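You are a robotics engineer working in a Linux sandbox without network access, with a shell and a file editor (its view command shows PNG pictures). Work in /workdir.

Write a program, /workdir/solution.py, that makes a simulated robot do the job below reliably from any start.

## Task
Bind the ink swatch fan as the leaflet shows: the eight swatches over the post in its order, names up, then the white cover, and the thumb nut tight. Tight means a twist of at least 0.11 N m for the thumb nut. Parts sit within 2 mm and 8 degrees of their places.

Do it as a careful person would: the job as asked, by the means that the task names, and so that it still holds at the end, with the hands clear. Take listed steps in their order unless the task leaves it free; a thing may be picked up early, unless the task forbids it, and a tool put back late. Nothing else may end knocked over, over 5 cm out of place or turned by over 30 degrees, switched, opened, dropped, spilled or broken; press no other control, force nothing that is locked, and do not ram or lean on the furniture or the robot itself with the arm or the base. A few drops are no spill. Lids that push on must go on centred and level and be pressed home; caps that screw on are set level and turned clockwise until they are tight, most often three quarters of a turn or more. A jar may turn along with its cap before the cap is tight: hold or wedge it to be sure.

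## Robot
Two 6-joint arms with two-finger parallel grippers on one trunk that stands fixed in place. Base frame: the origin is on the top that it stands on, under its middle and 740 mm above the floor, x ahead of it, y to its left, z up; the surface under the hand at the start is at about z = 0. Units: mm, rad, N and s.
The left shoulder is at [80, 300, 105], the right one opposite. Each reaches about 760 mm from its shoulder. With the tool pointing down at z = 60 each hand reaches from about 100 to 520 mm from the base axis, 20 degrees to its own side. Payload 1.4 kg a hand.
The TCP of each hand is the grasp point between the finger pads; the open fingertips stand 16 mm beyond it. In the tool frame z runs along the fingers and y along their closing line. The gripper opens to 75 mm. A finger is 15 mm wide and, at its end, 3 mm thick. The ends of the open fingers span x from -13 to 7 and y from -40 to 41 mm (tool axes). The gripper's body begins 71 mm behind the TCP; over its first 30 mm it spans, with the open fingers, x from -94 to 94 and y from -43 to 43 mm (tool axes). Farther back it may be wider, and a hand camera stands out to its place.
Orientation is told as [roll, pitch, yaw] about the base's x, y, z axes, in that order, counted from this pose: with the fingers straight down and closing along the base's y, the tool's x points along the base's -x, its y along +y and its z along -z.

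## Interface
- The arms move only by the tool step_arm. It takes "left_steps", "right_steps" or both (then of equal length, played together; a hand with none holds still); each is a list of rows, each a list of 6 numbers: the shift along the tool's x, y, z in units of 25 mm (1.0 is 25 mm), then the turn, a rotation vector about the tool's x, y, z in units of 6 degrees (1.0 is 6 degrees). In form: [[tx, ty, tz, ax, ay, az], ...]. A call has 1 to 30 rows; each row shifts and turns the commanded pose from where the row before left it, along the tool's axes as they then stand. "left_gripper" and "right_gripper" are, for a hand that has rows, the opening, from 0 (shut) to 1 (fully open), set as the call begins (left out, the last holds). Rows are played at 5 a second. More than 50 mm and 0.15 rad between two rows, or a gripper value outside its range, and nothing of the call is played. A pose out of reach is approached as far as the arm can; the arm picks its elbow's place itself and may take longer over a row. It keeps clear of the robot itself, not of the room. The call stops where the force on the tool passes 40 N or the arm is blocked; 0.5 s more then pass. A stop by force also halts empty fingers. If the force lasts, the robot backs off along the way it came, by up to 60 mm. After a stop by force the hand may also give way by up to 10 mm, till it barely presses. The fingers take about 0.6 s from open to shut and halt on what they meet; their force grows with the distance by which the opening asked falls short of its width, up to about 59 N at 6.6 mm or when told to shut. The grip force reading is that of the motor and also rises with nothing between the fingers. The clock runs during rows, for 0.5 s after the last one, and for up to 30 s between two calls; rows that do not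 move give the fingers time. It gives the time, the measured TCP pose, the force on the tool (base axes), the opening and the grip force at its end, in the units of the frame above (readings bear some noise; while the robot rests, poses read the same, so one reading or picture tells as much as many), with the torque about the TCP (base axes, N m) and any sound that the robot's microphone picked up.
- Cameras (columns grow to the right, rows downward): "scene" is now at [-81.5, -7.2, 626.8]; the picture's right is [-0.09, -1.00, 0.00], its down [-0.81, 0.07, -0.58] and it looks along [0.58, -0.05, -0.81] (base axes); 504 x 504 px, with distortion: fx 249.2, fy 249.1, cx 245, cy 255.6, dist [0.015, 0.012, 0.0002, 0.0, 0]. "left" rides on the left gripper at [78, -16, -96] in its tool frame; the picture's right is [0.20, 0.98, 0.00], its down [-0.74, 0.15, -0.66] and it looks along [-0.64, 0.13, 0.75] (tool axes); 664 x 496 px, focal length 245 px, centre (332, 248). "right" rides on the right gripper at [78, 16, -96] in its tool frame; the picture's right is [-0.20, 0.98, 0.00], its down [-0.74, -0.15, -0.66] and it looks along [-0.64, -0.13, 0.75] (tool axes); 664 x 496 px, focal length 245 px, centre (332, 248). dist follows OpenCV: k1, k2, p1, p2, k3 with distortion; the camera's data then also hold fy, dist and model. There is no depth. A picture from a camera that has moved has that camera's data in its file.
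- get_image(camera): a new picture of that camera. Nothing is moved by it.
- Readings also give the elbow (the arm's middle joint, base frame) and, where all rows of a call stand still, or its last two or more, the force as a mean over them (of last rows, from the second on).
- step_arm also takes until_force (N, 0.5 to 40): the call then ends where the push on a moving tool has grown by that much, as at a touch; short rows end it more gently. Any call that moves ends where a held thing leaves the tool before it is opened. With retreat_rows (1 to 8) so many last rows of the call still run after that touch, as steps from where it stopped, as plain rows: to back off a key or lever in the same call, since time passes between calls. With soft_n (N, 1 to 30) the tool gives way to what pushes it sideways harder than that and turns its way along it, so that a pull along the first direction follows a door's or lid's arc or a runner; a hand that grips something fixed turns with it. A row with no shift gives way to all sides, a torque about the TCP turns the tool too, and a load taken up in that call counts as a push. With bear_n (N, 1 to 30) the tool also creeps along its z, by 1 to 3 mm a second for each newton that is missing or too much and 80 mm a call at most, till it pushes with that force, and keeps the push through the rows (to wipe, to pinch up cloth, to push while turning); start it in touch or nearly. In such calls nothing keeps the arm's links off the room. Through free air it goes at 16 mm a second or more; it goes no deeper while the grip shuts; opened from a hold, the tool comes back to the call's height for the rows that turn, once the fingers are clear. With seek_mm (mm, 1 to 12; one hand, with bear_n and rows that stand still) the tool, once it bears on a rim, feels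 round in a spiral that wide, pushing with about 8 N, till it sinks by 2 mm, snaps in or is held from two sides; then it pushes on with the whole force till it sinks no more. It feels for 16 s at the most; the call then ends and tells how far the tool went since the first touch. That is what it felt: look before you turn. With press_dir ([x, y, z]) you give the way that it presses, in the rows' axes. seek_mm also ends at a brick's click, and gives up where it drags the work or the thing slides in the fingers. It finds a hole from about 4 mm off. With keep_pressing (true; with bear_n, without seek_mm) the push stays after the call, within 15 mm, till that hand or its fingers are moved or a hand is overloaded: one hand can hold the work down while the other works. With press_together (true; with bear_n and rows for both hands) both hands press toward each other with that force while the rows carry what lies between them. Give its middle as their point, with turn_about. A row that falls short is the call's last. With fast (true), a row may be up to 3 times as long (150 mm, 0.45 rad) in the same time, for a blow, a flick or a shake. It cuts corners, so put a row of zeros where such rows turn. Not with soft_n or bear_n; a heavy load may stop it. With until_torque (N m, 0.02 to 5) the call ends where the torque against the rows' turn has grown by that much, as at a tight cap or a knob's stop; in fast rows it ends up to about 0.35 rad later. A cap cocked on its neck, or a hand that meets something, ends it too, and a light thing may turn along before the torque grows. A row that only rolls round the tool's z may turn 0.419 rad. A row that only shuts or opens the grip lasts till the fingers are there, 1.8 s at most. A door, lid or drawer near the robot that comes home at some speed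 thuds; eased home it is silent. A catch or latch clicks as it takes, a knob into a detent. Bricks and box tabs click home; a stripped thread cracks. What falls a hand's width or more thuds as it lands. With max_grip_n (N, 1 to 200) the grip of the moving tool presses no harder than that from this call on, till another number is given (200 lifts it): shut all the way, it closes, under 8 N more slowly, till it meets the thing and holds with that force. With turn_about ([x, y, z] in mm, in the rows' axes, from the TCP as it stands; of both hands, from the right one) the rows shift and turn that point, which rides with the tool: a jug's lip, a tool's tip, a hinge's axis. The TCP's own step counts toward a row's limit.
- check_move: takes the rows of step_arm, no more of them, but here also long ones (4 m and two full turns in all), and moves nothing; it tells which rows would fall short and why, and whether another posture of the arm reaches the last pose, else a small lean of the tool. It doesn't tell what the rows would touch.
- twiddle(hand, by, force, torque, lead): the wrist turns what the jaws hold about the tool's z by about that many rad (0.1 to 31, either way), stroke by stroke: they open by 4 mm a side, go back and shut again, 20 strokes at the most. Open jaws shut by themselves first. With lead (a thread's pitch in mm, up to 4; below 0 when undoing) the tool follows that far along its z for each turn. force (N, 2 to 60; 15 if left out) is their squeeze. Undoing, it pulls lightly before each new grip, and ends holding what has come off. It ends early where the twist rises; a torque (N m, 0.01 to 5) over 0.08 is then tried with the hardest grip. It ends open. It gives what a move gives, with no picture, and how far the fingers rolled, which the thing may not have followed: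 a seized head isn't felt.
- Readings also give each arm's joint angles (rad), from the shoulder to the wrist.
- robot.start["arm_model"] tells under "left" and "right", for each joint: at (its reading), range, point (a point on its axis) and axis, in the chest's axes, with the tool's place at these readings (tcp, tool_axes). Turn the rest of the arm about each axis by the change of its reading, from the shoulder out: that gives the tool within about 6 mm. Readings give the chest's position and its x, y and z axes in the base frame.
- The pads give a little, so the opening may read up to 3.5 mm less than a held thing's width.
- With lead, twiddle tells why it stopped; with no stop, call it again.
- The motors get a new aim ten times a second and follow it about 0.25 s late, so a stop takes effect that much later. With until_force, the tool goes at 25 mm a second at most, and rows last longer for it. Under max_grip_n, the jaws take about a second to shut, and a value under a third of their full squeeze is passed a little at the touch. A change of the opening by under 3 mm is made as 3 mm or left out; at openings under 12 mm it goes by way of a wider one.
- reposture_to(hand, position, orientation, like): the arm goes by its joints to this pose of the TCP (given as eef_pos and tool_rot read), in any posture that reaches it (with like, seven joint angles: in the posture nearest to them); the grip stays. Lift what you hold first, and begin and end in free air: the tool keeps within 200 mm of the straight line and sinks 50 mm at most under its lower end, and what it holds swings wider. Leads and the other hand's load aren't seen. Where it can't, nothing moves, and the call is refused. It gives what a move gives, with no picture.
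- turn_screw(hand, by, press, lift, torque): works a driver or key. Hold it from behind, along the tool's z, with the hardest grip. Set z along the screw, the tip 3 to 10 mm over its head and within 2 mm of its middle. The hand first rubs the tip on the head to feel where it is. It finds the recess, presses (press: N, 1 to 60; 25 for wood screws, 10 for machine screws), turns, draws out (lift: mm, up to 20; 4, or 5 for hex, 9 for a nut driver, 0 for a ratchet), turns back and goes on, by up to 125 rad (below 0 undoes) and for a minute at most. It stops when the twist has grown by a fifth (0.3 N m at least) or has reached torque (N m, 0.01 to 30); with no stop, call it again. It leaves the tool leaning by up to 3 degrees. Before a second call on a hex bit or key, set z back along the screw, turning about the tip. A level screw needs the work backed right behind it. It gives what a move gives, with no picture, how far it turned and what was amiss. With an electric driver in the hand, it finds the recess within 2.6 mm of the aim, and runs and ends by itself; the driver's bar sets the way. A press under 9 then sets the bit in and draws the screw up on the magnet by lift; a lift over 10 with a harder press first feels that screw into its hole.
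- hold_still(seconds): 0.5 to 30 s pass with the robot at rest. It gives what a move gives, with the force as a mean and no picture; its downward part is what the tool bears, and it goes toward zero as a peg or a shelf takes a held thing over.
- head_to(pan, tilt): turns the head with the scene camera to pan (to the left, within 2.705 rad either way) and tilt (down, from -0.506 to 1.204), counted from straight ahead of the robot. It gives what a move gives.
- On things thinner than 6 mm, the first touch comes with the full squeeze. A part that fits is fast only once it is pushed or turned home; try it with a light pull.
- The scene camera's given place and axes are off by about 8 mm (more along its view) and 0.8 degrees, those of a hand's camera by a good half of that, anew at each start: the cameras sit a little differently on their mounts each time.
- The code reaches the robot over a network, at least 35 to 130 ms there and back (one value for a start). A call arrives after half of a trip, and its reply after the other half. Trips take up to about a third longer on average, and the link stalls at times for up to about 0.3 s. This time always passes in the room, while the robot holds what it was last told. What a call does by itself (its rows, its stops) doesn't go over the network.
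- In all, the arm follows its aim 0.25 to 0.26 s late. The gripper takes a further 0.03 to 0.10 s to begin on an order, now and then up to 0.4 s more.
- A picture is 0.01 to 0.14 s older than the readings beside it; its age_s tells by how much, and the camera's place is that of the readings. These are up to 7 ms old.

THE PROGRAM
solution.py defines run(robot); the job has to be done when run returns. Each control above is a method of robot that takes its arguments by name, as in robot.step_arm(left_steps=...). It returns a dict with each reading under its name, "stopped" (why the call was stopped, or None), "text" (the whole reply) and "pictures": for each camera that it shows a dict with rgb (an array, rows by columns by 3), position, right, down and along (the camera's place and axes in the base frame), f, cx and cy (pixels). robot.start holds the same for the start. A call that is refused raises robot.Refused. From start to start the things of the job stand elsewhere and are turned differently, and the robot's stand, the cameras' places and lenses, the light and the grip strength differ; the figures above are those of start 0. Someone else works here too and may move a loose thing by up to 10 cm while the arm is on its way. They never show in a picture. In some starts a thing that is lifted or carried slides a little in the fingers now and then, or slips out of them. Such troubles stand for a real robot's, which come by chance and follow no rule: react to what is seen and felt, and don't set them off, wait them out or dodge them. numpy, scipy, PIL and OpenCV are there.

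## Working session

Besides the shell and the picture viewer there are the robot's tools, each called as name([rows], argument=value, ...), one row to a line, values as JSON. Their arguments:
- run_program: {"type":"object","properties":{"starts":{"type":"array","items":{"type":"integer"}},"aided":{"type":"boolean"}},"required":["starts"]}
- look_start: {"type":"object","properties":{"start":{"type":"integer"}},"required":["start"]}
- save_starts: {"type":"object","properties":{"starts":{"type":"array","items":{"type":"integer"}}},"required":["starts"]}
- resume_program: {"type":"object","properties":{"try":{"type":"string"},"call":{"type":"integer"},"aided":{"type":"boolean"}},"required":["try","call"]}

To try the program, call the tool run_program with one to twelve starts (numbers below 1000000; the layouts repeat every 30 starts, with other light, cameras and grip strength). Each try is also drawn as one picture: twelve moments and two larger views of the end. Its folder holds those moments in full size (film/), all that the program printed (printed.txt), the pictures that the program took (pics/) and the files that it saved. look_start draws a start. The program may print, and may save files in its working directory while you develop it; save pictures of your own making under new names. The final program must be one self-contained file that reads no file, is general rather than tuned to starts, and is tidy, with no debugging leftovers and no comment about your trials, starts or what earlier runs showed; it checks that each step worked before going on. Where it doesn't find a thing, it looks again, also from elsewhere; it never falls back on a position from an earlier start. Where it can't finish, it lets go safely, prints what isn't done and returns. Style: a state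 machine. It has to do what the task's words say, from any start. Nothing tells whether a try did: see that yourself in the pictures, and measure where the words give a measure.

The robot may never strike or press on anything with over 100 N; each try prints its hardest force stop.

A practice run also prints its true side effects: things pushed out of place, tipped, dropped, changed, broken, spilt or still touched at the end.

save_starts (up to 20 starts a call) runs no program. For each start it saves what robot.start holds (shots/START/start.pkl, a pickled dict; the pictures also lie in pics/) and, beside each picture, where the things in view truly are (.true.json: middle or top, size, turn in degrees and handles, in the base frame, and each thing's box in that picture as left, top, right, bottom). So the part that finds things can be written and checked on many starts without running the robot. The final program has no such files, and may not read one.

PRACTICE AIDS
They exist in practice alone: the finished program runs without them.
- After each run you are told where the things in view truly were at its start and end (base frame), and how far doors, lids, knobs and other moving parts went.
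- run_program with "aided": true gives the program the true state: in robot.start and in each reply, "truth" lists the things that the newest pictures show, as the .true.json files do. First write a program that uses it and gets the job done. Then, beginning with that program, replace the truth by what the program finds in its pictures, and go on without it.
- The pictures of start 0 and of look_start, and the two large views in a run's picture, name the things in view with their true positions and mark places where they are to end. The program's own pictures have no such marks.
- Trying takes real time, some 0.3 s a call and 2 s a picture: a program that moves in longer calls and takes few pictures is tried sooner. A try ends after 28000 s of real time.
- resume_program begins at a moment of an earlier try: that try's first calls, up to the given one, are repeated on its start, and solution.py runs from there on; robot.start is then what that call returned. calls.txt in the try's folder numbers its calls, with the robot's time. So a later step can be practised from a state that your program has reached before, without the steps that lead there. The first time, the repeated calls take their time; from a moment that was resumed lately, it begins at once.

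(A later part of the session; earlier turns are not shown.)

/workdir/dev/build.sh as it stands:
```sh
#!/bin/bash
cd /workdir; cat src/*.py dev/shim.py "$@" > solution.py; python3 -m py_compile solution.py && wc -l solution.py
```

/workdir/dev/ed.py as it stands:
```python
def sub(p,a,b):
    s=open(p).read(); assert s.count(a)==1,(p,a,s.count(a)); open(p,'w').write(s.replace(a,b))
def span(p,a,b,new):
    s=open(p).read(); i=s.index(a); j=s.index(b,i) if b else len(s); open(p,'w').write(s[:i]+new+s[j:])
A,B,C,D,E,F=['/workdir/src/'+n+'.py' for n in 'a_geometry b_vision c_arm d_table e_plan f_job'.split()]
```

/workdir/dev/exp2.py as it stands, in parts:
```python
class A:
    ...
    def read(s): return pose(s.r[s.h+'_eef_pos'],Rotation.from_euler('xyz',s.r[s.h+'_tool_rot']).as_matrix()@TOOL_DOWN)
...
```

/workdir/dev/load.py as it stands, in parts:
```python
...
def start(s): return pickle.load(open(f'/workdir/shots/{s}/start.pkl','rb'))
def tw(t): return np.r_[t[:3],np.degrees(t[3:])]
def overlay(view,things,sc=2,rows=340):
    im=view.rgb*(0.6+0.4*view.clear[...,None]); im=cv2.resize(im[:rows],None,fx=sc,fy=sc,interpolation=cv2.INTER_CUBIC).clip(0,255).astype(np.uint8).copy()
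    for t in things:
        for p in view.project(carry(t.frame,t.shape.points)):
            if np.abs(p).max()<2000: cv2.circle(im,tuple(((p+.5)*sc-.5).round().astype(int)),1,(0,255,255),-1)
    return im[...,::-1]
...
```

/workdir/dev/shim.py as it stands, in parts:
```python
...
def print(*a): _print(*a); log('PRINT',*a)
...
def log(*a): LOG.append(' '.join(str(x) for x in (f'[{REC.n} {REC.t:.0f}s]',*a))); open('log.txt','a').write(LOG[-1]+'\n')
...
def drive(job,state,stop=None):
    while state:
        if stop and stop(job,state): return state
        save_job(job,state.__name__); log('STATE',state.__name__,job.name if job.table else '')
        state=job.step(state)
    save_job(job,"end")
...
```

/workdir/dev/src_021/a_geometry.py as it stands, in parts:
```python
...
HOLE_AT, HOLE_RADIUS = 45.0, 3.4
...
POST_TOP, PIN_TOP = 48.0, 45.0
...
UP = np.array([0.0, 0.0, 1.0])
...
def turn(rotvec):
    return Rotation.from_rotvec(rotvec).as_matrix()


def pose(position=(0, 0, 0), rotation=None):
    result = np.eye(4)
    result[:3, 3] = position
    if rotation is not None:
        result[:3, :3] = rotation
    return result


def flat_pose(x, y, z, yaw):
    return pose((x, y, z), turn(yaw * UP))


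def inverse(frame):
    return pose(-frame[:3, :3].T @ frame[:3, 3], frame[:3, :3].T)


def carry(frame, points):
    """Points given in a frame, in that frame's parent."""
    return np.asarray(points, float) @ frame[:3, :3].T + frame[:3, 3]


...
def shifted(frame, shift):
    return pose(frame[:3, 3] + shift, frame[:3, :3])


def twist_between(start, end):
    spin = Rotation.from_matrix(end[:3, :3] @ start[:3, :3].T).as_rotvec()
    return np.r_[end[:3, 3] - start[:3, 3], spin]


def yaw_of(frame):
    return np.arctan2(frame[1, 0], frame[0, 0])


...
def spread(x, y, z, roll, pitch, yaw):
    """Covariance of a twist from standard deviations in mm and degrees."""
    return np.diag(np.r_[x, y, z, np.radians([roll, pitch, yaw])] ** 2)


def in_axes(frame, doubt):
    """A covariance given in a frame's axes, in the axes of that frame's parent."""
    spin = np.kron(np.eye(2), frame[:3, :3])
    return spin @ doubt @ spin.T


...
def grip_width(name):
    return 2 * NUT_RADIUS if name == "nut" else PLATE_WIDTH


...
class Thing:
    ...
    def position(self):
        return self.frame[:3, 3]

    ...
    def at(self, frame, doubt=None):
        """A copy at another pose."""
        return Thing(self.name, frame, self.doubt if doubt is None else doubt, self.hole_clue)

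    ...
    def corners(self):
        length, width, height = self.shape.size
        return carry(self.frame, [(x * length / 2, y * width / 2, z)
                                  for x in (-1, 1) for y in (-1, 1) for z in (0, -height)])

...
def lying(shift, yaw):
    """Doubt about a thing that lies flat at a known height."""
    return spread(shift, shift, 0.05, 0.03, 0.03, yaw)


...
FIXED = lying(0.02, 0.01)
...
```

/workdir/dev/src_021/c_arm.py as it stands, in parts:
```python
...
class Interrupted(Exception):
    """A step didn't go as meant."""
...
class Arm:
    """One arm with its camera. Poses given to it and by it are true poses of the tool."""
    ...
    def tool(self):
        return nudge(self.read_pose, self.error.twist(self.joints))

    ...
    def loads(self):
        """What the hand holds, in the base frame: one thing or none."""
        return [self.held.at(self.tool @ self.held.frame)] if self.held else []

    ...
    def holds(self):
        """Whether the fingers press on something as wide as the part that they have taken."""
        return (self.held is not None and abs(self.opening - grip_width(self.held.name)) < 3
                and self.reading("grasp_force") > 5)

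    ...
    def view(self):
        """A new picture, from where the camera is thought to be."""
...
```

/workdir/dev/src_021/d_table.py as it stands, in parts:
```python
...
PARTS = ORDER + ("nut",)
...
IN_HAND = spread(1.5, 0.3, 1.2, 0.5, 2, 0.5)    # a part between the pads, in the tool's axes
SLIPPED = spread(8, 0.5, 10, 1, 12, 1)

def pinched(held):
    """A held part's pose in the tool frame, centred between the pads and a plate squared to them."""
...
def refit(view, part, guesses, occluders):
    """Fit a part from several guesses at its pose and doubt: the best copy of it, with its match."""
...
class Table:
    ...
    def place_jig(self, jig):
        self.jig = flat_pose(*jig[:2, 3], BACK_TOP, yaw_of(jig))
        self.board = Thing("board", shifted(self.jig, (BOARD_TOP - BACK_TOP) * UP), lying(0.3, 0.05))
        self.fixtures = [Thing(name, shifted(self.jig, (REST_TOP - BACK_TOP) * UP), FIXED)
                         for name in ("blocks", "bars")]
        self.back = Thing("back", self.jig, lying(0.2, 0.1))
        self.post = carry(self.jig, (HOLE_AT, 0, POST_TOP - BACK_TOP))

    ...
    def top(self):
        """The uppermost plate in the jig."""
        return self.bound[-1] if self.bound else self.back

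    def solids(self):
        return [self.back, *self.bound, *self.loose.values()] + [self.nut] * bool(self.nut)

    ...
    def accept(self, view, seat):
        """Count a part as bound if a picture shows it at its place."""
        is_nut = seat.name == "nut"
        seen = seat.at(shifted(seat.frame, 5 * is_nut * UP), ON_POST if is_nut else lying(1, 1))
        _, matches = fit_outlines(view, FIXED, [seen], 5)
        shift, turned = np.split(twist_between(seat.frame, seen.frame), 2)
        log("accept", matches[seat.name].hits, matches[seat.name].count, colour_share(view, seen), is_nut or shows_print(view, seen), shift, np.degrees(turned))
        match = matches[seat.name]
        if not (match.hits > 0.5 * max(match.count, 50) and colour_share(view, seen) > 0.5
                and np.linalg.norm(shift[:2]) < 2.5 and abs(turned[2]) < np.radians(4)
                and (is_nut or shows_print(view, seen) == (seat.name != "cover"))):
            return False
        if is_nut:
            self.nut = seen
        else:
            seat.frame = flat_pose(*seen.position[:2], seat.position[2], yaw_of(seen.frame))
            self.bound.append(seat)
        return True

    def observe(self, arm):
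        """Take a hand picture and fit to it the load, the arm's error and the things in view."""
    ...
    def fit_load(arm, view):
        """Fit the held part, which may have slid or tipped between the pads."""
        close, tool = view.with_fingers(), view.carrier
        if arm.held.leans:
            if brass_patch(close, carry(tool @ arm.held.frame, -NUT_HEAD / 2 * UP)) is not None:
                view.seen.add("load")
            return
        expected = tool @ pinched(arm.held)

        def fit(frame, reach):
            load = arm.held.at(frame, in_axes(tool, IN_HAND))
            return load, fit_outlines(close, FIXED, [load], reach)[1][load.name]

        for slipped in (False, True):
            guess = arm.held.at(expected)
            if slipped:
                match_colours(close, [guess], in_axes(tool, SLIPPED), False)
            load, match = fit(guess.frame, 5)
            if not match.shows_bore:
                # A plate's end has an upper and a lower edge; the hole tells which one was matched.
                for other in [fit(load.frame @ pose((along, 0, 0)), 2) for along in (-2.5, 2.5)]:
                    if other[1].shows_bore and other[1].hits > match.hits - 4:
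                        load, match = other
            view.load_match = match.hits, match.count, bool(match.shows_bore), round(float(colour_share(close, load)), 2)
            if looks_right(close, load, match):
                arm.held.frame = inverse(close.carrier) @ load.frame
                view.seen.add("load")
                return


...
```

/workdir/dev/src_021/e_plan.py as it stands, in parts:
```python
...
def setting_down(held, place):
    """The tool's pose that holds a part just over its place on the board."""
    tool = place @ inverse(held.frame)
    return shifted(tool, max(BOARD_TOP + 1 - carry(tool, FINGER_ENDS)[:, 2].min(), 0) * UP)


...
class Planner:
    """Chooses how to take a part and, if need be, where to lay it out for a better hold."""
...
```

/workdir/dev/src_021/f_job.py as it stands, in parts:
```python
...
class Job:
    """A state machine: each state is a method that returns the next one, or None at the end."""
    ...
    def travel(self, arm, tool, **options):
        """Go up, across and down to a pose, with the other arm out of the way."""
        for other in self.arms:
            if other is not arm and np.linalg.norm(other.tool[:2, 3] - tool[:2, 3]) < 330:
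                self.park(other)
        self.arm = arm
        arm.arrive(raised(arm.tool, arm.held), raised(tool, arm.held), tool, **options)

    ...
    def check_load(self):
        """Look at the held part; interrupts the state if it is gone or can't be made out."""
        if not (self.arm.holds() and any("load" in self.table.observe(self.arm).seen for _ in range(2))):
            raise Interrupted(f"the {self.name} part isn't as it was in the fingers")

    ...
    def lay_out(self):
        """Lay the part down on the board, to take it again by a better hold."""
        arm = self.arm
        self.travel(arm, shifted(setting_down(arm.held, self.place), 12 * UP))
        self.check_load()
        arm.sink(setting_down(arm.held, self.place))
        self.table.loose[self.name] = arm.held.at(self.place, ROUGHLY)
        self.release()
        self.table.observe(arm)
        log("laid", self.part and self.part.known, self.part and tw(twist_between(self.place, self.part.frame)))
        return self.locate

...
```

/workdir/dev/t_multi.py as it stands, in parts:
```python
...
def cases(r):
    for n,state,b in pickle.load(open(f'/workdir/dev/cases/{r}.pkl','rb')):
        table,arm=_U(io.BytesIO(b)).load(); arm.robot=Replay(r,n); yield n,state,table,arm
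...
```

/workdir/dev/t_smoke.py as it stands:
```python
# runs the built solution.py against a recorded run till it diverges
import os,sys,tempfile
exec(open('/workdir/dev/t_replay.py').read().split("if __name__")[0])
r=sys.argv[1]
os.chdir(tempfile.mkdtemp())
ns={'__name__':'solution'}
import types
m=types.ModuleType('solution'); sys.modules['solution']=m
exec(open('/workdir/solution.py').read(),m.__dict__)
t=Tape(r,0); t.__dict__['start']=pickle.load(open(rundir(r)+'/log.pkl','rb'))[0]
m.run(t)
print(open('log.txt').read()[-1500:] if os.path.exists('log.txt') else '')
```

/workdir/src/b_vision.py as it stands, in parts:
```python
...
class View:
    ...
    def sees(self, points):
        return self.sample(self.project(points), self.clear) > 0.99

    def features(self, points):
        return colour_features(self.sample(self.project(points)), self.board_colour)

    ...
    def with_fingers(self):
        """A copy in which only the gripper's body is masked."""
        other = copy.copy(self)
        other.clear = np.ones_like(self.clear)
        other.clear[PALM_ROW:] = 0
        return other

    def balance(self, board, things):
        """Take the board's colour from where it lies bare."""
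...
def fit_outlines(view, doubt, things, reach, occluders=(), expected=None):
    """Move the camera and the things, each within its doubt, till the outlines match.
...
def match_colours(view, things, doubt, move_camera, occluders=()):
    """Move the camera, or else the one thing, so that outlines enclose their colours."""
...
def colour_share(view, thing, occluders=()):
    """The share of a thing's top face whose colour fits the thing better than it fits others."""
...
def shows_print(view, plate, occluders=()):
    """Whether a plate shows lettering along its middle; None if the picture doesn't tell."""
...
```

```bash
cd /workdir && cat > dev/x8.py <<'EOF'
exec(open('/workdir/dev/t_multi.py').read().split("if __name__")[0])
tiles=[]
for r in sys.argv[1].split(','):
    for n,state,table,arm in cases(r):
        if state!='confirm': continue
        table.place_jig(table.jig)
        v=table.observe(arm); name=PARTS[len(table.bound)]
        if name=='nut': continue
        seat=Planner(table,[arm]).seat(name); seen=seat.at(seat.frame,lying(1,1))
        m=fit_outlines(v,FIXED,[seen],5)[1][name]
        hole=carry(table.jig,(HOLE_AT,0,0))
        side=np.cross(hole-v.eye,UP); side/=np.linalg.norm(side)
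        zs=np.linspace(seat.position[2]+2,POST_TOP-1,8)
        pts=np.array([[np.r_[hole[:2],z]+k*side for k in (-2.5,-1.5,-0.5,0.5,1.5,2.5)] for z in zs])
        ref=np.array([[np.r_[hole[:2],z]+k*side for k in (-9,-7,7,9)] for z in zs])
        f=v.features(pts); g=np.median(v.features(ref).reshape(-1,3),0)
        d=np.linalg.norm(f-g,axis=2).max(1)
        vis=v.sees(pts).mean()
        print(r[:3],r[9:],n,name,m.hits,m.count,round(m.agreement,2),round(colour_share(v,seen),2),'vis',round(vis,2),'post',round(float(np.percentile(d,25)),2),d.round(1),flush=True)
EOF
(python3 dev/x8.py 021_start0,021_start9,021_start16,021_start20,021_start21,021_start22,019_start9,019_start11 > /tmp/a.txt & python3 dev/x8.py 021_start23,021_start24,021_start25,021_start26,021_start27,021_start28,019_start17,019_start13 > /tmp/b.txt; wait); cat /tmp/a.txt /tmp/b.txt | sort -k12 -n | head -32;  echo; cat /tmp/a.txt /tmp/b.txt | sort -k7 -n | head -20; cat /tmp/a.txt /tmp/b.txt | wc -l
```

```text
021 23 60 orange 59 110 0.54 0.7 vis 1.0 post 0.07 [0.1 0.  0.1 0.1 0.5 1.1 0.9 0.4]
021 27 254 grey 89 110 0.81 1.0 vis 1.0 post 0.17 [0.4 0.4 0.2 0.1 0.1 0.2 0.6 0.8]
021 25 250 grey 92 110 0.84 1.0 vis 1.0 post 0.18 [0.4 0.4 0.4 0.2 0.1 0.2 0.5 0.9]
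021 9 276 grey 94 110 0.85 1.0 vis 1.0 post 0.19 [0.3 0.3 0.3 0.2 0.2 0.2 0.4 0.7]
019 11 273 grey 102 110 0.93 1.0 vis 1.0 post 0.2 [0.3 0.2 0.4 0.2 0.2 0.1 0.6 0.9]
021 20 298 grey 92 110 0.84 1.0 vis 1.0 post 0.2 [0.3 0.2 0.2 0.1 0.2 0.3 0.5 0.9]
021 23 347 grey 89 110 0.81 1.0 vis 1.0 post 0.21 [0.4 0.3 0.2 0.2 0.2 0.3 0.4 0.9]
021 28 263 grey 98 110 0.89 1.0 vis 1.0 post 0.23 [0.2 0.3 0.4 0.4 0.4 0.2 0.2 0.9]
019 17 286 grey 87 110 0.6 1.0 vis 1.0 post 0.24 [0.2 0.3 0.4 0.4 0.4 0.2 0.2 0.3]
019 13 282 grey 100 110 0.91 1.0 vis 1.0 post 0.25 [0.5 0.6 0.7 0.7 0.7 0.2 0.3 0.2]
019 13 316 cover 101 110 0.92 1.0 vis 1.0 post 0.25 [0.5 0.4 0.3 0.3 0.3 0.2 0.2 0.6]
021 24 238 grey 95 110 0.86 1.0 vis 1.0 post 0.25 [0.5 0.5 0.5 0.5 0.2 0.2 0.3 0.6]
021 16 231 grey 93 110 0.85 1.0 vis 1.0 post 0.27 [0.4 0.5 0.5 0.5 0.3 0.2 0.2 1. ]
021 22 295 grey 85 110 0.77 1.0 vis 1.0 post 0.28 [0.6 0.6 0.6 0.5 0.4 0.2 0.1 0.3]
021 26 280 grey 95 110 0.77 1.0 vis 1.0 post 0.3 [0.5 0.5 0.6 0.6 0.3 0.3 0.2 0.8]
021 25 268 cover 93 110 0.72 1.0 vis 1.0 post 0.33 [0.4 0.3 0.3 0.3 0.4 0.7 1.1 1.3]
021 21 295 cover 106 110 0.96 1.0 vis 1.0 post 0.35 [0.5 0.5 0.4 0.3 0.3 0.4 0.4 0.8]
019 17 310 cover 101 110 0.92 1.0 vis 1.0 post 0.36 [0.5 0.5 0.4 0.4 0.3 0.3 0.4 0.8]
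021 24 256 cover 101 110 0.92 1.0 vis 1.0 post 0.39 [0.4 0.4 0.4 0.4 0.4 0.5 0.6 1. ]
021 23 365 cover 80 110 0.39 1.0 vis 1.0 post 0.4 [0.4 0.4 0.4 0.4 0.4 0.5 0.7 1. ]
021 26 307 cover 99 110 0.85 1.0 vis 1.0 post 0.4 [0.7 0.6 0.5 0.4 0.4 0.4 0.4 1.1]
021 22 315 cover 84 110 0.6 1.0 vis 1.0 post 0.41 [0.5 0.4 0.4 0.4 0.4 0.5 0.6 0.9]
019 11 291 cover 105 110 0.95 1.0 vis 1.0 post 0.42 [0.5 0.5 0.4 0.4 0.4 0.5 1.1 1.1]
021 9 295 cover 93 110 0.85 1.0 vis 1.0 post 0.42 [0.3 0.4 0.4 0.4 0.4 0.5 0.7 0.9]
021 16 249 cover 105 110 0.95 1.0 vis 1.0 post 0.45 [0.9 0.6 0.5 0.4 0.4 0.5 0.5 1.2]
021 27 272 cover 79 110 0.6 1.0 vis 1.0 post 0.48 [0.4 0.5 0.5 0.5 0.5 0.5 0.9 1.1]
021 28 297 cover 106 110 0.96 1.0 vis 1.0 post 0.5 [0.4 0.4 0.5 0.5 0.6 0.6 0.9 1.3]
021 21 277 grey 97 110 0.88 1.0 vis 1.0 post 0.55 [0.7 0.8 0.7 0.7 0.7 0.7 0.2 0.2]
021 20 318 cover 78 110 0.6 1.0 vis 1.0 post 0.56 [0.5 0.5 0.6 0.6 0.7 0.8 0.9 1.2]
021 20 264 brown 90 102 0.88 1.0 vis 0.88 post 0.76 [0.9 0.9 0.9 0.9 0.9 0.8 0.6 0.7]
021 22 221 brown 64 110 0.58 0.19 vis 1.0 post 0.91 [1.1 1.  1.  1.  1.  0.9 0.9 0.9]
021 9 240 brown 90 110 0.82 1.0 vis 1.0 post 0.93 [1.1 1.2 1.2 1.2 1.1 0.9 0.9 0.8]

021 23 365 cover 80 110 0.39 1.0 vis 1.0 post 0.4 [0.4 0.4 0.4 0.4 0.4 0.5 0.7 1. ]
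019 17 207 purple 84 110 0.52 1.0 vis 1.0 post 1.08 [1.1 1.1 1.1 1.1 1.1 1.1 1.1 1. ]
021 16 31 red 84 110 0.52 1.0 vis 1.0 post 1.85 [1.9 1.9 1.9 1.9 1.9 1.9 1.7 1.5]
021 26 224 purple 74 110 0.52 1.0 vis 1.0 post 1.19 [1.3 1.4 1.4 1.3 1.3 1.2 1.2 1. ]
021 23 60 orange 59 110 0.54 0.7 vis 1.0 post 0.07 [0.1 0.  0.1 0.1 0.5 1.1 0.9 0.4]
021 24 205 brown 61 110 0.55 1.0 vis 1.0 post 1.37 [1.5 1.6 1.6 1.6 1.6 1.4 1.2 1. ]
019 13 137 green 76 110 0.56 1.0 vis 1.0 post 1.43 [1.5 1.5 1.5 1.6 1.5 1.5 1.3 1.3]
019 17 174 blue 81 110 0.56 1.0 vis 1.0 post 1.16 [1.3 1.2 1.2 1.3 1.4 1.5 1.1 1.1]
021 16 143 blue 78 110 0.56 1.0 vis 1.0 post 1.2 [1.4 1.4 1.4 1.4 1.4 1.2 1.1 1. ]
021 16 197 brown 63 110 0.57 1.0 vis 1.0 post 1.26 [1.3 1.3 1.3 1.4 1.4 1.4 1.2 1.1]
021 22 221 brown 64 110 0.58 0.19 vis 1.0 post 0.91 [1.1 1.  1.  1.  1.  0.9 0.9 0.9]
019 11 171 blue 85 110 0.6 1.0 vis 1.0 post 1.06 [1.  1.1 1.1 1.1 1.1 1.1 1.1 1.1]
019 11 205 purple 68 110 0.6 1.0 vis 1.0 post 1.07 [1.1 1.1 1.1 1.1 1.1 1.  1.1 1.1]
019 13 172 blue 87 110 0.6 1.0 vis 1.0 post 1.32 [1.4 1.4 1.4 1.4 1.4 1.4 1.2 1.1]
019 13 208 purple 83 110 0.6 1.0 vis 1.0 post 1.14 [1.3 1.3 1.3 1.3 1.3 1.2 1.1 1. ]
019 17 286 grey 87 110 0.6 1.0 vis 1.0 post 0.24 [0.2 0.3 0.4 0.4 0.4 0.2 0.2 0.3]
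021 0 156 blue 77 110 0.6 1.0 vis 1.0 post 1.32 [1.4 1.4 1.4 1.4 1.4 1.4 1.1 1.1]
021 20 318 cover 78 110 0.6 1.0 vis 1.0 post 0.56 [0.5 0.5 0.6 0.6 0.7 0.8 0.9 1.2]
021 21 195 purple 85 110 0.6 1.0 vis 1.0 post 1.21 [1.3 1.3 1.3 1.4 1.2 1.3 1.1 1.1]
021 22 219 brown 66 102 0.6 0.25 vis 0.08 post 1.05 [1.1 1.  1.1 1.1 1.  1.1 1.1 1.1]
142
```

```bash
cd /workdir && cat > dev/x8.py <<'EOF'
exec(open('/workdir/dev/t_multi.py').read().split("if __name__")[0])
tiles=[]
for r in sys.argv[1].split(','):
    for n,state,table,arm in cases(r):
        if state!='confirm': continue
        table.place_jig(table.jig)
        v=table.observe(arm); name=PARTS[len(table.bound)]
        if name=='nut': continue
        seat=Planner(table,[arm]).seat(name); seen=seat.at(seat.frame,lying(1,1))
        m=fit_outlines(v,FIXED,[seen],5)[1][name]
        t0=time.time()
        rise=POST_TOP-table.top.position[2]
        perched=seat.frame@pose((0,0,0.57*rise),turn((0,-rise/105,0)))
        p,pm=refit(v,seat,[(perched,in_axes(perched,spread(8,6,3,10,4,6)))],())
        print(r[:3],r[9:],n,name,m.hits,m.count,round(m.agreement,2),round(colour_share(v,seen),2),'|',pm.hits-m.hits,pm.hits,pm.count,round(pm.agreement,2),round(colour_share(v,p),2),round(np.abs(p.corners()-seen.corners()).max(),1),round(time.time()-t0,2),flush=True)
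EOF
(python3 dev/x8.py 021_start0,021_start9,021_start16,021_start20,021_start21,021_start22,019_start9,019_start11 > /tmp/a.txt & python3 dev/x8.py 021_start23,021_start24,021_start25,021_start26,021_start27,021_start28,019_start17,019_start13 > /tmp/b.txt; wait); cat /tmp/a.txt /tmp/b.txt | sort -k10 -n -r | head -32
```

```text
021 23 60 orange 59 110 0.54 0.7 | 35 94 110 0.85 1.0 32.4 0.06
021 24 205 brown 61 110 0.55 1.0 | 32 93 110 0.85 1.0 3.7 0.05
021 16 197 brown 63 110 0.57 1.0 | 32 95 110 0.86 1.0 3.9 0.06
019 11 205 purple 68 110 0.6 1.0 | 27 95 110 0.86 1.0 3.9 0.06
019 17 243 brown 70 110 0.64 1.0 | 26 96 110 0.87 1.0 4.4 0.06
021 27 272 cover 79 110 0.6 1.0 | 25 104 110 0.95 1.0 3.4 0.06
021 20 318 cover 78 110 0.6 1.0 | 24 102 110 0.93 1.0 3.1 0.06
021 23 365 cover 80 110 0.39 1.0 | 22 102 110 0.93 1.0 3.4 0.06
021 26 224 purple 74 110 0.52 1.0 | 20 94 110 0.85 1.0 2.7 0.06
019 17 82 orange 85 110 0.77 1.0 | 19 104 110 0.95 1.0 5.3 0.06
021 25 148 blue 73 110 0.66 1.0 | 18 91 110 0.83 1.0 3.9 0.06
021 21 195 purple 85 110 0.6 1.0 | 18 103 110 0.94 1.0 1.2 0.06
019 13 137 green 76 110 0.56 1.0 | 18 94 110 0.85 1.0 4.7 0.06
021 22 315 cover 84 110 0.6 1.0 | 17 101 110 0.92 1.0 2.9 0.06
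021 16 143 blue 78 110 0.56 1.0 | 17 95 110 0.86 1.0 2.3 0.05
019 11 137 green 84 110 0.76 1.0 | 17 101 110 0.92 1.0 3.2 0.06
021 27 165 blue 72 110 0.6 1.0 | 16 88 110 0.8 1.0 3.4 0.06
021 26 186 blue 83 110 0.6 1.0 | 15 98 110 0.89 1.0 2.7 0.06
019 17 286 grey 87 110 0.6 1.0 | 15 102 110 0.93 1.0 1.8 0.06
019 13 208 purple 83 110 0.6 1.0 | 14 97 110 0.88 1.0 2.3 0.06
019 13 172 blue 87 110 0.6 1.0 | 14 101 110 0.92 1.0 2.3 0.06
019 17 207 purple 84 110 0.52 1.0 | 13 97 110 0.88 1.0 2.6 0.06
019 17 174 blue 81 110 0.56 1.0 | 13 94 110 0.85 1.0 2.7 0.06
019 13 242 brown 84 110 0.76 1.0 | 13 97 110 0.88 1.0 3.4 0.06
021 25 268 cover 93 110 0.72 1.0 | 12 105 110 0.95 1.0 2.5 0.05
021 24 151 blue 84 110 0.72 1.0 | 12 96 110 0.87 1.0 2.0 0.07
021 23 288 purple 81 110 0.74 1.0 | 12 93 110 0.85 1.0 3.6 0.06
021 23 188 yellow 94 110 0.68 1.0 | 12 106 110 0.96 1.0 3.9 0.07
019 11 171 blue 85 110 0.6 1.0 | 12 97 110 0.88 1.0 2.4 0.06
021 9 295 cover 93 110 0.85 1.0 | 11 104 110 0.95 1.0 2.9 0.07
021 23 347 grey 89 110 0.81 1.0 | 11 100 110 0.91 1.0 3.1 0.06
021 20 126 yellow 91 110 0.83 1.0 | 11 102 110 0.93 1.0 3.8 0.06
```

```bash
cd /workdir && cat > dev/x7.py <<'EOF'
exec(open('dev/ed.py').read())
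sub(D,'SLIPPED = spread(8, 0.5, 10, 1, 12, 1)','SLIPPED = spread(8, 0.5, 10, 6, 12, 1)')
span(D,'        expected = tool @ pinched(arm.held)','            if not match.shows_bore:','''
        def fit(frame, doubt, reach):
            load = arm.held.at(frame, in_axes(tool, doubt))
            return load, fit_outlines(close, FIXED, [load], reach)[1][load.name]

        for slipped in (False, True):
            guess = arm.held.at(tool @ (arm.held.frame if slipped else pinched(arm.held)))
            if slipped:
                match_colours(close, [guess], in_axes(tool, SLIPPED), False)
            load, match = fit(guess.frame, IN_HAND + slipped * SLIPPED / 9, 5)
''')
sub(D,'for other in [fit(load.frame @ pose((along, 0, 0)), 2) for along','for other in [fit(load.frame @ pose((along, 0, 0)), IN_HAND, 2) for along')
sub(D,'''        if not (match.hits > 0.5 * max(match.count, 50) and colour_share(view, seen) > 0.5
                and np.linalg.norm(shift[:2]) < 2.5 and abs(turned[2]) < np.radians(4)
                and (is_nut or shows_print(view, seen) == (seat.name != "cover"))):
            return False
        if is_nut:
            self.nut = seen
        else:
            seat.frame = flat_pose(*seen.position[:2], seat.position[2], yaw_of(seen.frame))
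            self.bound.append(seat)
        return True
''','''        if not (match.hits > 0.5 * max(match.count, 50) and colour_share(view, seen) > (0.5 if is_nut else 0.85)
                and np.linalg.norm(shift[:2]) < 2.5 and abs(turned[2]) < np.radians(4)):
            return False
        if is_nut:
            self.nut = seen
            return True
        # A plate that is perched on the post or a pin leaves the outline of the one under it in view.
        rival, rival_match = refit(view, seat, self.perches(seat), ())
        if (rival_match.hits > match.hits and np.abs(rival.corners() - seen.corners()).max() > 8
                or shows_print(view, seen) != (seat.name != "cover")):
            return False
        seat.frame = flat_pose(*seen.position[:2], seat.position[2], yaw_of(seen.frame))
        self.bound.append(seat)
        return True

    def perches(self, seat):
        """Poses, with their doubts, of a plate that has one end in the jig and the other on the post or a pin."""
        rise = POST_TOP - self.top.position[2]
        frames = [seat.frame @ pose((0, 0, 0.57 * rise), turn((0, end * rise / 105, 0))) for end in (-1, 1)]
        return [(frame, in_axes(frame, spread(8, 6, 3, 10, 4, 6))) for frame in frames]
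''')
sub(F,'''        self.travel(arm, shifted(setting_down(arm.held, self.place), 12 * UP))
        self.check_load()
''','''        self.travel(arm, shifted(setting_down(arm.held, self.place), 12 * UP))
        self.table.observe(arm)
        if not arm.holds():
            raise Interrupted(f"the {self.name} part is no longer in the fingers")
''')
EOF
python3 dev/x7.py; cat > dev/x9.py <<'EOF'
exec(open('/workdir/dev/t_multi.py').read().split("if __name__")[0])
r=sys.argv[1]; a,b=int(sys.argv[2]),int(sys.argv[3])
for n,state,table,arm in cases(r):
    if a<=n<=b and arm.held:
        h=arm.held.frame.copy(); v=table.observe(arm)
        print(n,state,'load' in v.seen,v.load_match,tw(twist_between(h,arm.held.frame)).round(1), 'roll',round(np.degrees(arm.held.frame[2,1]),1))
EOF
python3 dev/x9.py 021_start0 183 210
```

```text
185 pick False (73, 110, False, 0.96) [0. 0. 0. 0. 0. 0.] roll 0.0
186 pick False (74, 110, False, 0.97) [0. 0. 0. 0. 0. 0.] roll 0.0
189 recover False (80, 110, False, 1.0) [0. 0. 0. 0. 0. 0.] roll 0.0
191 lay_out False (66, 110, False, 0.97) [0. 0. 0. 0. 0. 0.] roll 0.0
192 lay_out False (68, 110, False, 0.97) [0. 0. 0. 0. 0. 0.] roll 0.0
195 recover False (73, 110, False, 0.97) [0. 0. 0. 0. 0. 0.] roll 0.0
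197 lay_out False (70, 110, False, 0.97) [0. 0. 0. 0. 0. 0.] roll 0.0
198 lay_out False (72, 110, False, 0.97) [0. 0. 0. 0. 0. 0.] roll 0.0
201 recover False (68, 110, False, 0.97) [0. 0. 0. 0. 0. 0.] roll 0.0
203 lay_out False (69, 110, False, 0.97) [0. 0. 0. 0. 0. 0.] roll 0.0
204 lay_out False (69, 110, False, 0.96) [0. 0. 0. 0. 0. 0.] roll 0.0
207 recover False (71, 110, False, 0.96) [0. 0. 0. 0. 0. 0.] roll 0.0
209 lay_out False (74, 110, False, 0.97) [0. 0. 0. 0. 0. 0.] roll 0.0
210 lay_out False (70, 110, False, 0.97) [0. 0. 0. 0. 0. 0.] roll 0.0
```

```bash
cd /workdir && cat > dev/x9.py <<'EOF'
exec(open('/workdir/dev/t_multi.py').read().split("if __name__")[0])
r=sys.argv[1]; N=int(sys.argv[2])
for n,state,table,arm in cases(r):
    if n==N:
        view=arm.view(); view.carrier=tool=arm.tool; view.balance(table.board,table.solids()+arm.loads); close=view.with_fingers()
        ims=[]
        for doubt in (SLIPPED,spread(8,3,10,10,12,5)):
            g=arm.held.at(tool@arm.held.frame); match_colours(close,[g],in_axes(tool,doubt),False)
            print('colour',tw(twist_between(arm.held.frame,inverse(tool)@g.frame)))
            l=g.at(g.frame,in_axes(tool,IN_HAND+doubt/9)); m=fit_outlines(close,FIXED,[l],5)[1][l.name]
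            print('edges',tw(twist_between(arm.held.frame,inverse(tool)@l.frame)),m.hits,m.agreement,m.shows_bore)
            ims.append(overlay(close,[l],3)[330:1000,700:1400])
        cv2.imwrite('view/t.png',np.hstack(ims)); print(arm.held.frame)
EOF
python3 dev/x9.py 021_start0 195
```

```text
colour [-0.56  0.04 -1.44  0.95  1.74  0.31]
edges [-0.18  0.66 -3.73  1.22  2.04  0.71] 73 0.30833333333333335 False
colour [-2.4   1.8   3.09 -3.06 -0.27  4.35]
edges [-0.66 -0.11 -1.28 -6.79  0.65  6.25] 84 0.7636363636363637 False
[[ 0.87 -0.   -0.49  1.72]
 [-0.   -1.    0.   -0.17]
 [-0.49  0.   -0.87 15.95]
 [ 0.    0.    0.    1.  ]]
```

View /workdir/view/t.png

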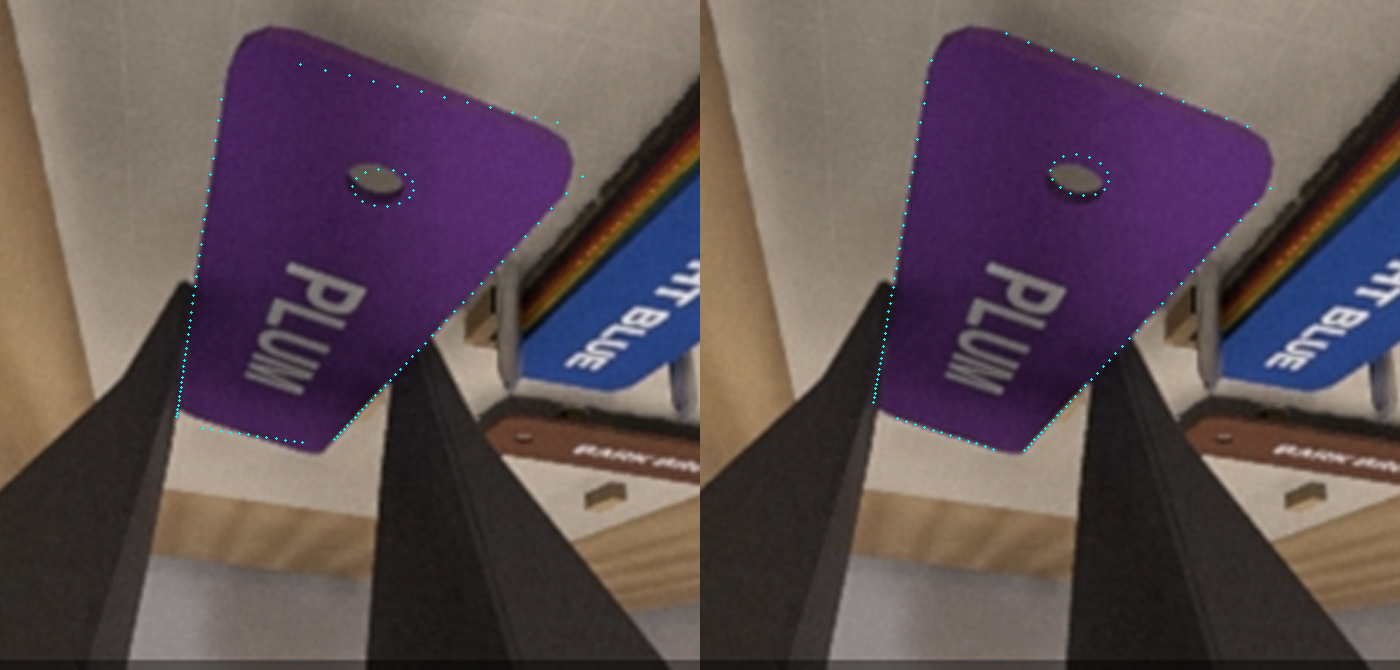

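```bash
cd /workdir && cat > dev/x7.py <<'EOF'
exec(open('dev/ed.py').read())
sub(D,'SLIPPED = spread(8, 0.5, 10, 6, 12, 1)','SLIPPED = spread(8, 0.5, 10, 8, 12, 1)')
span(D,'''
        def fit(frame, doubt, reach):''','            if not match.shows_bore:','''
        def fit(frame, doubt, reach):
            load = arm.held.at(frame, doubt)
            return load, fit_outlines(close, FIXED, [load], reach)[1][load.name]

        for slipped in (False, True):
            guess = arm.held.at(tool @ (arm.held.frame if slipped else pinched(arm.held)))
            doubt = in_axes(tool, IN_HAND)
            if slipped:
                slip = in_axes(tool if guess.name == "nut" else guess.frame, SLIPPED)
                match_colours(close, [guess], slip, False)
                doubt = doubt + slip / 9
            load, match = fit(guess.frame, doubt, 5)
''')
sub(D,'pose((along, 0, 0)), IN_HAND, 2)','pose((along, 0, 0)), doubt, 2)')
EOF
python3 dev/x7.py; cat > dev/x9.py <<'EOF'
exec(open('/workdir/dev/t_multi.py').read().split("if __name__")[0])
r=sys.argv[1]; a,b=int(sys.argv[2]),int(sys.argv[3])
for n,state,table,arm in cases(r):
    if a<=n<=b and arm.held:
        h=arm.held.frame.copy(); v=table.observe(arm)
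        print(n,state,'load' in v.seen,v.load_match,tw(twist_between(h,arm.held.frame)).round(1), 'roll',round(np.degrees(arm.held.frame[2,1]),1))
EOF
python3 dev/x9.py 021_start0 183 210; sed -n '/def fit_load/,/^def survey/p' src/d_table.py
```

```text
185 pick True (96, 110, True, 1.0) [-2.  -0.  -0.3 -7.4  0.9  6.1] roll 7.3
186 pick True (95, 110, True, 1.0) [-2.1 -0.  -0.3 -7.4  0.9  6.1] roll 7.4
189 recover True (91, 110, True, 0.99) [-2.3 -0.  -0.1 -7.4  0.7  6.3] roll 7.3
191 lay_out True (91, 110, True, 1.0) [-2.  -0.1 -0.4 -7.1  1.   6.1] roll 7.0
192 lay_out True (93, 110, True, 1.0) [-2.  -0.1 -0.4 -7.   1.   6. ] roll 6.9
195 recover False (71, 110, False, 1.0) [0. 0. 0. 0. 0. 0.] roll 0.0
197 lay_out True (95, 110, True, 1.0) [-2.  -0.1 -0.4 -7.1  1.   6.1] roll 7.0
198 lay_out True (94, 110, True, 1.0) [-2.  -0.1 -0.4 -7.1  1.   6.1] roll 7.0
201 recover True (91, 110, True, 1.0) [-2.   0.  -0.3 -7.2  1.   6. ] roll 7.1
203 lay_out True (92, 110, True, 1.0) [-2.  -0.1 -0.4 -7.2  1.1  6.1] roll 7.1
204 lay_out True (93, 110, True, 1.0) [-2.  -0.1 -0.4 -7.2  1.1  6.1] roll 7.1
207 recover True (98, 110, True, 1.0) [-2.  -0.1 -0.2 -7.4  1.1  6.3] roll 7.3
209 lay_out True (94, 110, True, 1.0) [-2.  -0.  -0.3 -7.3  1.1  6.1] roll 7.2
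210 lay_out True (97, 110, True, 1.0) [-2.  -0.  -0.3 -7.3  1.1  6.1] roll 7.2
    def fit_load(arm, view):
        """Fit the held part, which may have slid or tipped between the pads."""
        close, tool = view.with_fingers(), view.carrier
        if arm.held.leans:
            if brass_patch(close, carry(tool @ arm.held.frame, -NUT_HEAD / 2 * UP)) is not None:
                view.seen.add("load")
            return

        def fit(frame, doubt, reach):
            load = arm.held.at(frame, doubt)
            return load, fit_outlines(close, FIXED, [load], reach)[1][load.name]

        for slipped in (False, True):
            guess = arm.held.at(tool @ (arm.held.frame if slipped else pinched(arm.held)))
            doubt = in_axes(tool, IN_HAND)
            if slipped:
                slip = in_axes(tool if guess.name == "nut" else guess.frame, SLIPPED)
                match_colours(close, [guess], slip, False)
                doubt = doubt + slip / 9
            load, match = fit(guess.frame, doubt, 5)
            if not match.shows_bore:
                # A plate's end has an upper and a lower edge; the hole tells which one was matched.
                for other in [fit(load.frame @ pose((along, 0, 0)), doubt, 2) for along in (-2.5, 2.5)]:
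                    if other[1].shows_bore and other[1].hits > match.hits - 4:
                        load, match = other
            view.load_match = match.hits, match.count, bool(match.shows_bore), round(float(colour_share(close, load)), 2)
            if looks_right(close, load, match):
                arm.held.frame = inverse(close.carrier) @ load.frame
                view.seen.add("load")
                return


def survey(picture):
```

```bash
cd /workdir && cat > dev/e_drop.py <<'EOF'
def inject(job,seed,span=50,names=PARTS):
    rnd=np.random.default_rng(seed); due={n:int(rnd.integers(2,span)) for n in names}
    play=Arm.play
    def patched(self,frames,opening=None,**options):
        name=self.held and self.held.name
        if name in due and opening is None and self.holds() and not job.table.nut:
            k=due[name]
            if k>=len(frames): due[name]-=len(frames)
            else:
                del due[name]
                if k: play(self,frames[:k])
                log('DROP',name,self.loads[0].position-job.table.jig[:3,3]*(1,1,0),round(np.degrees(yaw_of(self.loads[0].frame))))
                play(self,frames[k:k+2]+frames[k:k+2][-1:],grip_width(name)+5)
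                play(self,[self.command]*3,0)
                self.command=self.command
                raise Interrupted('test drop')
        play(self,frames,opening,**options)
    Arm.play=patched
def experiment(robot):
    job=Job(robot); inject(job,int(abs(robot.start['left_eef_pos'][2])*1000+abs(robot.start['right_eef_pos'][0])*10)+SEED)
    drive(job,job.survey)
SEED=1
EOF
dev/build.sh dev/e_drop.py; rm -rf dev/src_022; cp -r src dev/src_022; python3 dev/t_smoke.py 021_start9 2>&1 | tail -8 | cut -c1-200
```

```text
1964 solution.py
  File "<string>", line 905, in arrive
  File "<string>", line 1955, in patched
  File "<string>", line 865, in play
  File "<string>", line 1885, in f
  File "<string>", line 9, in f
Diverged: 22: step_arm
```

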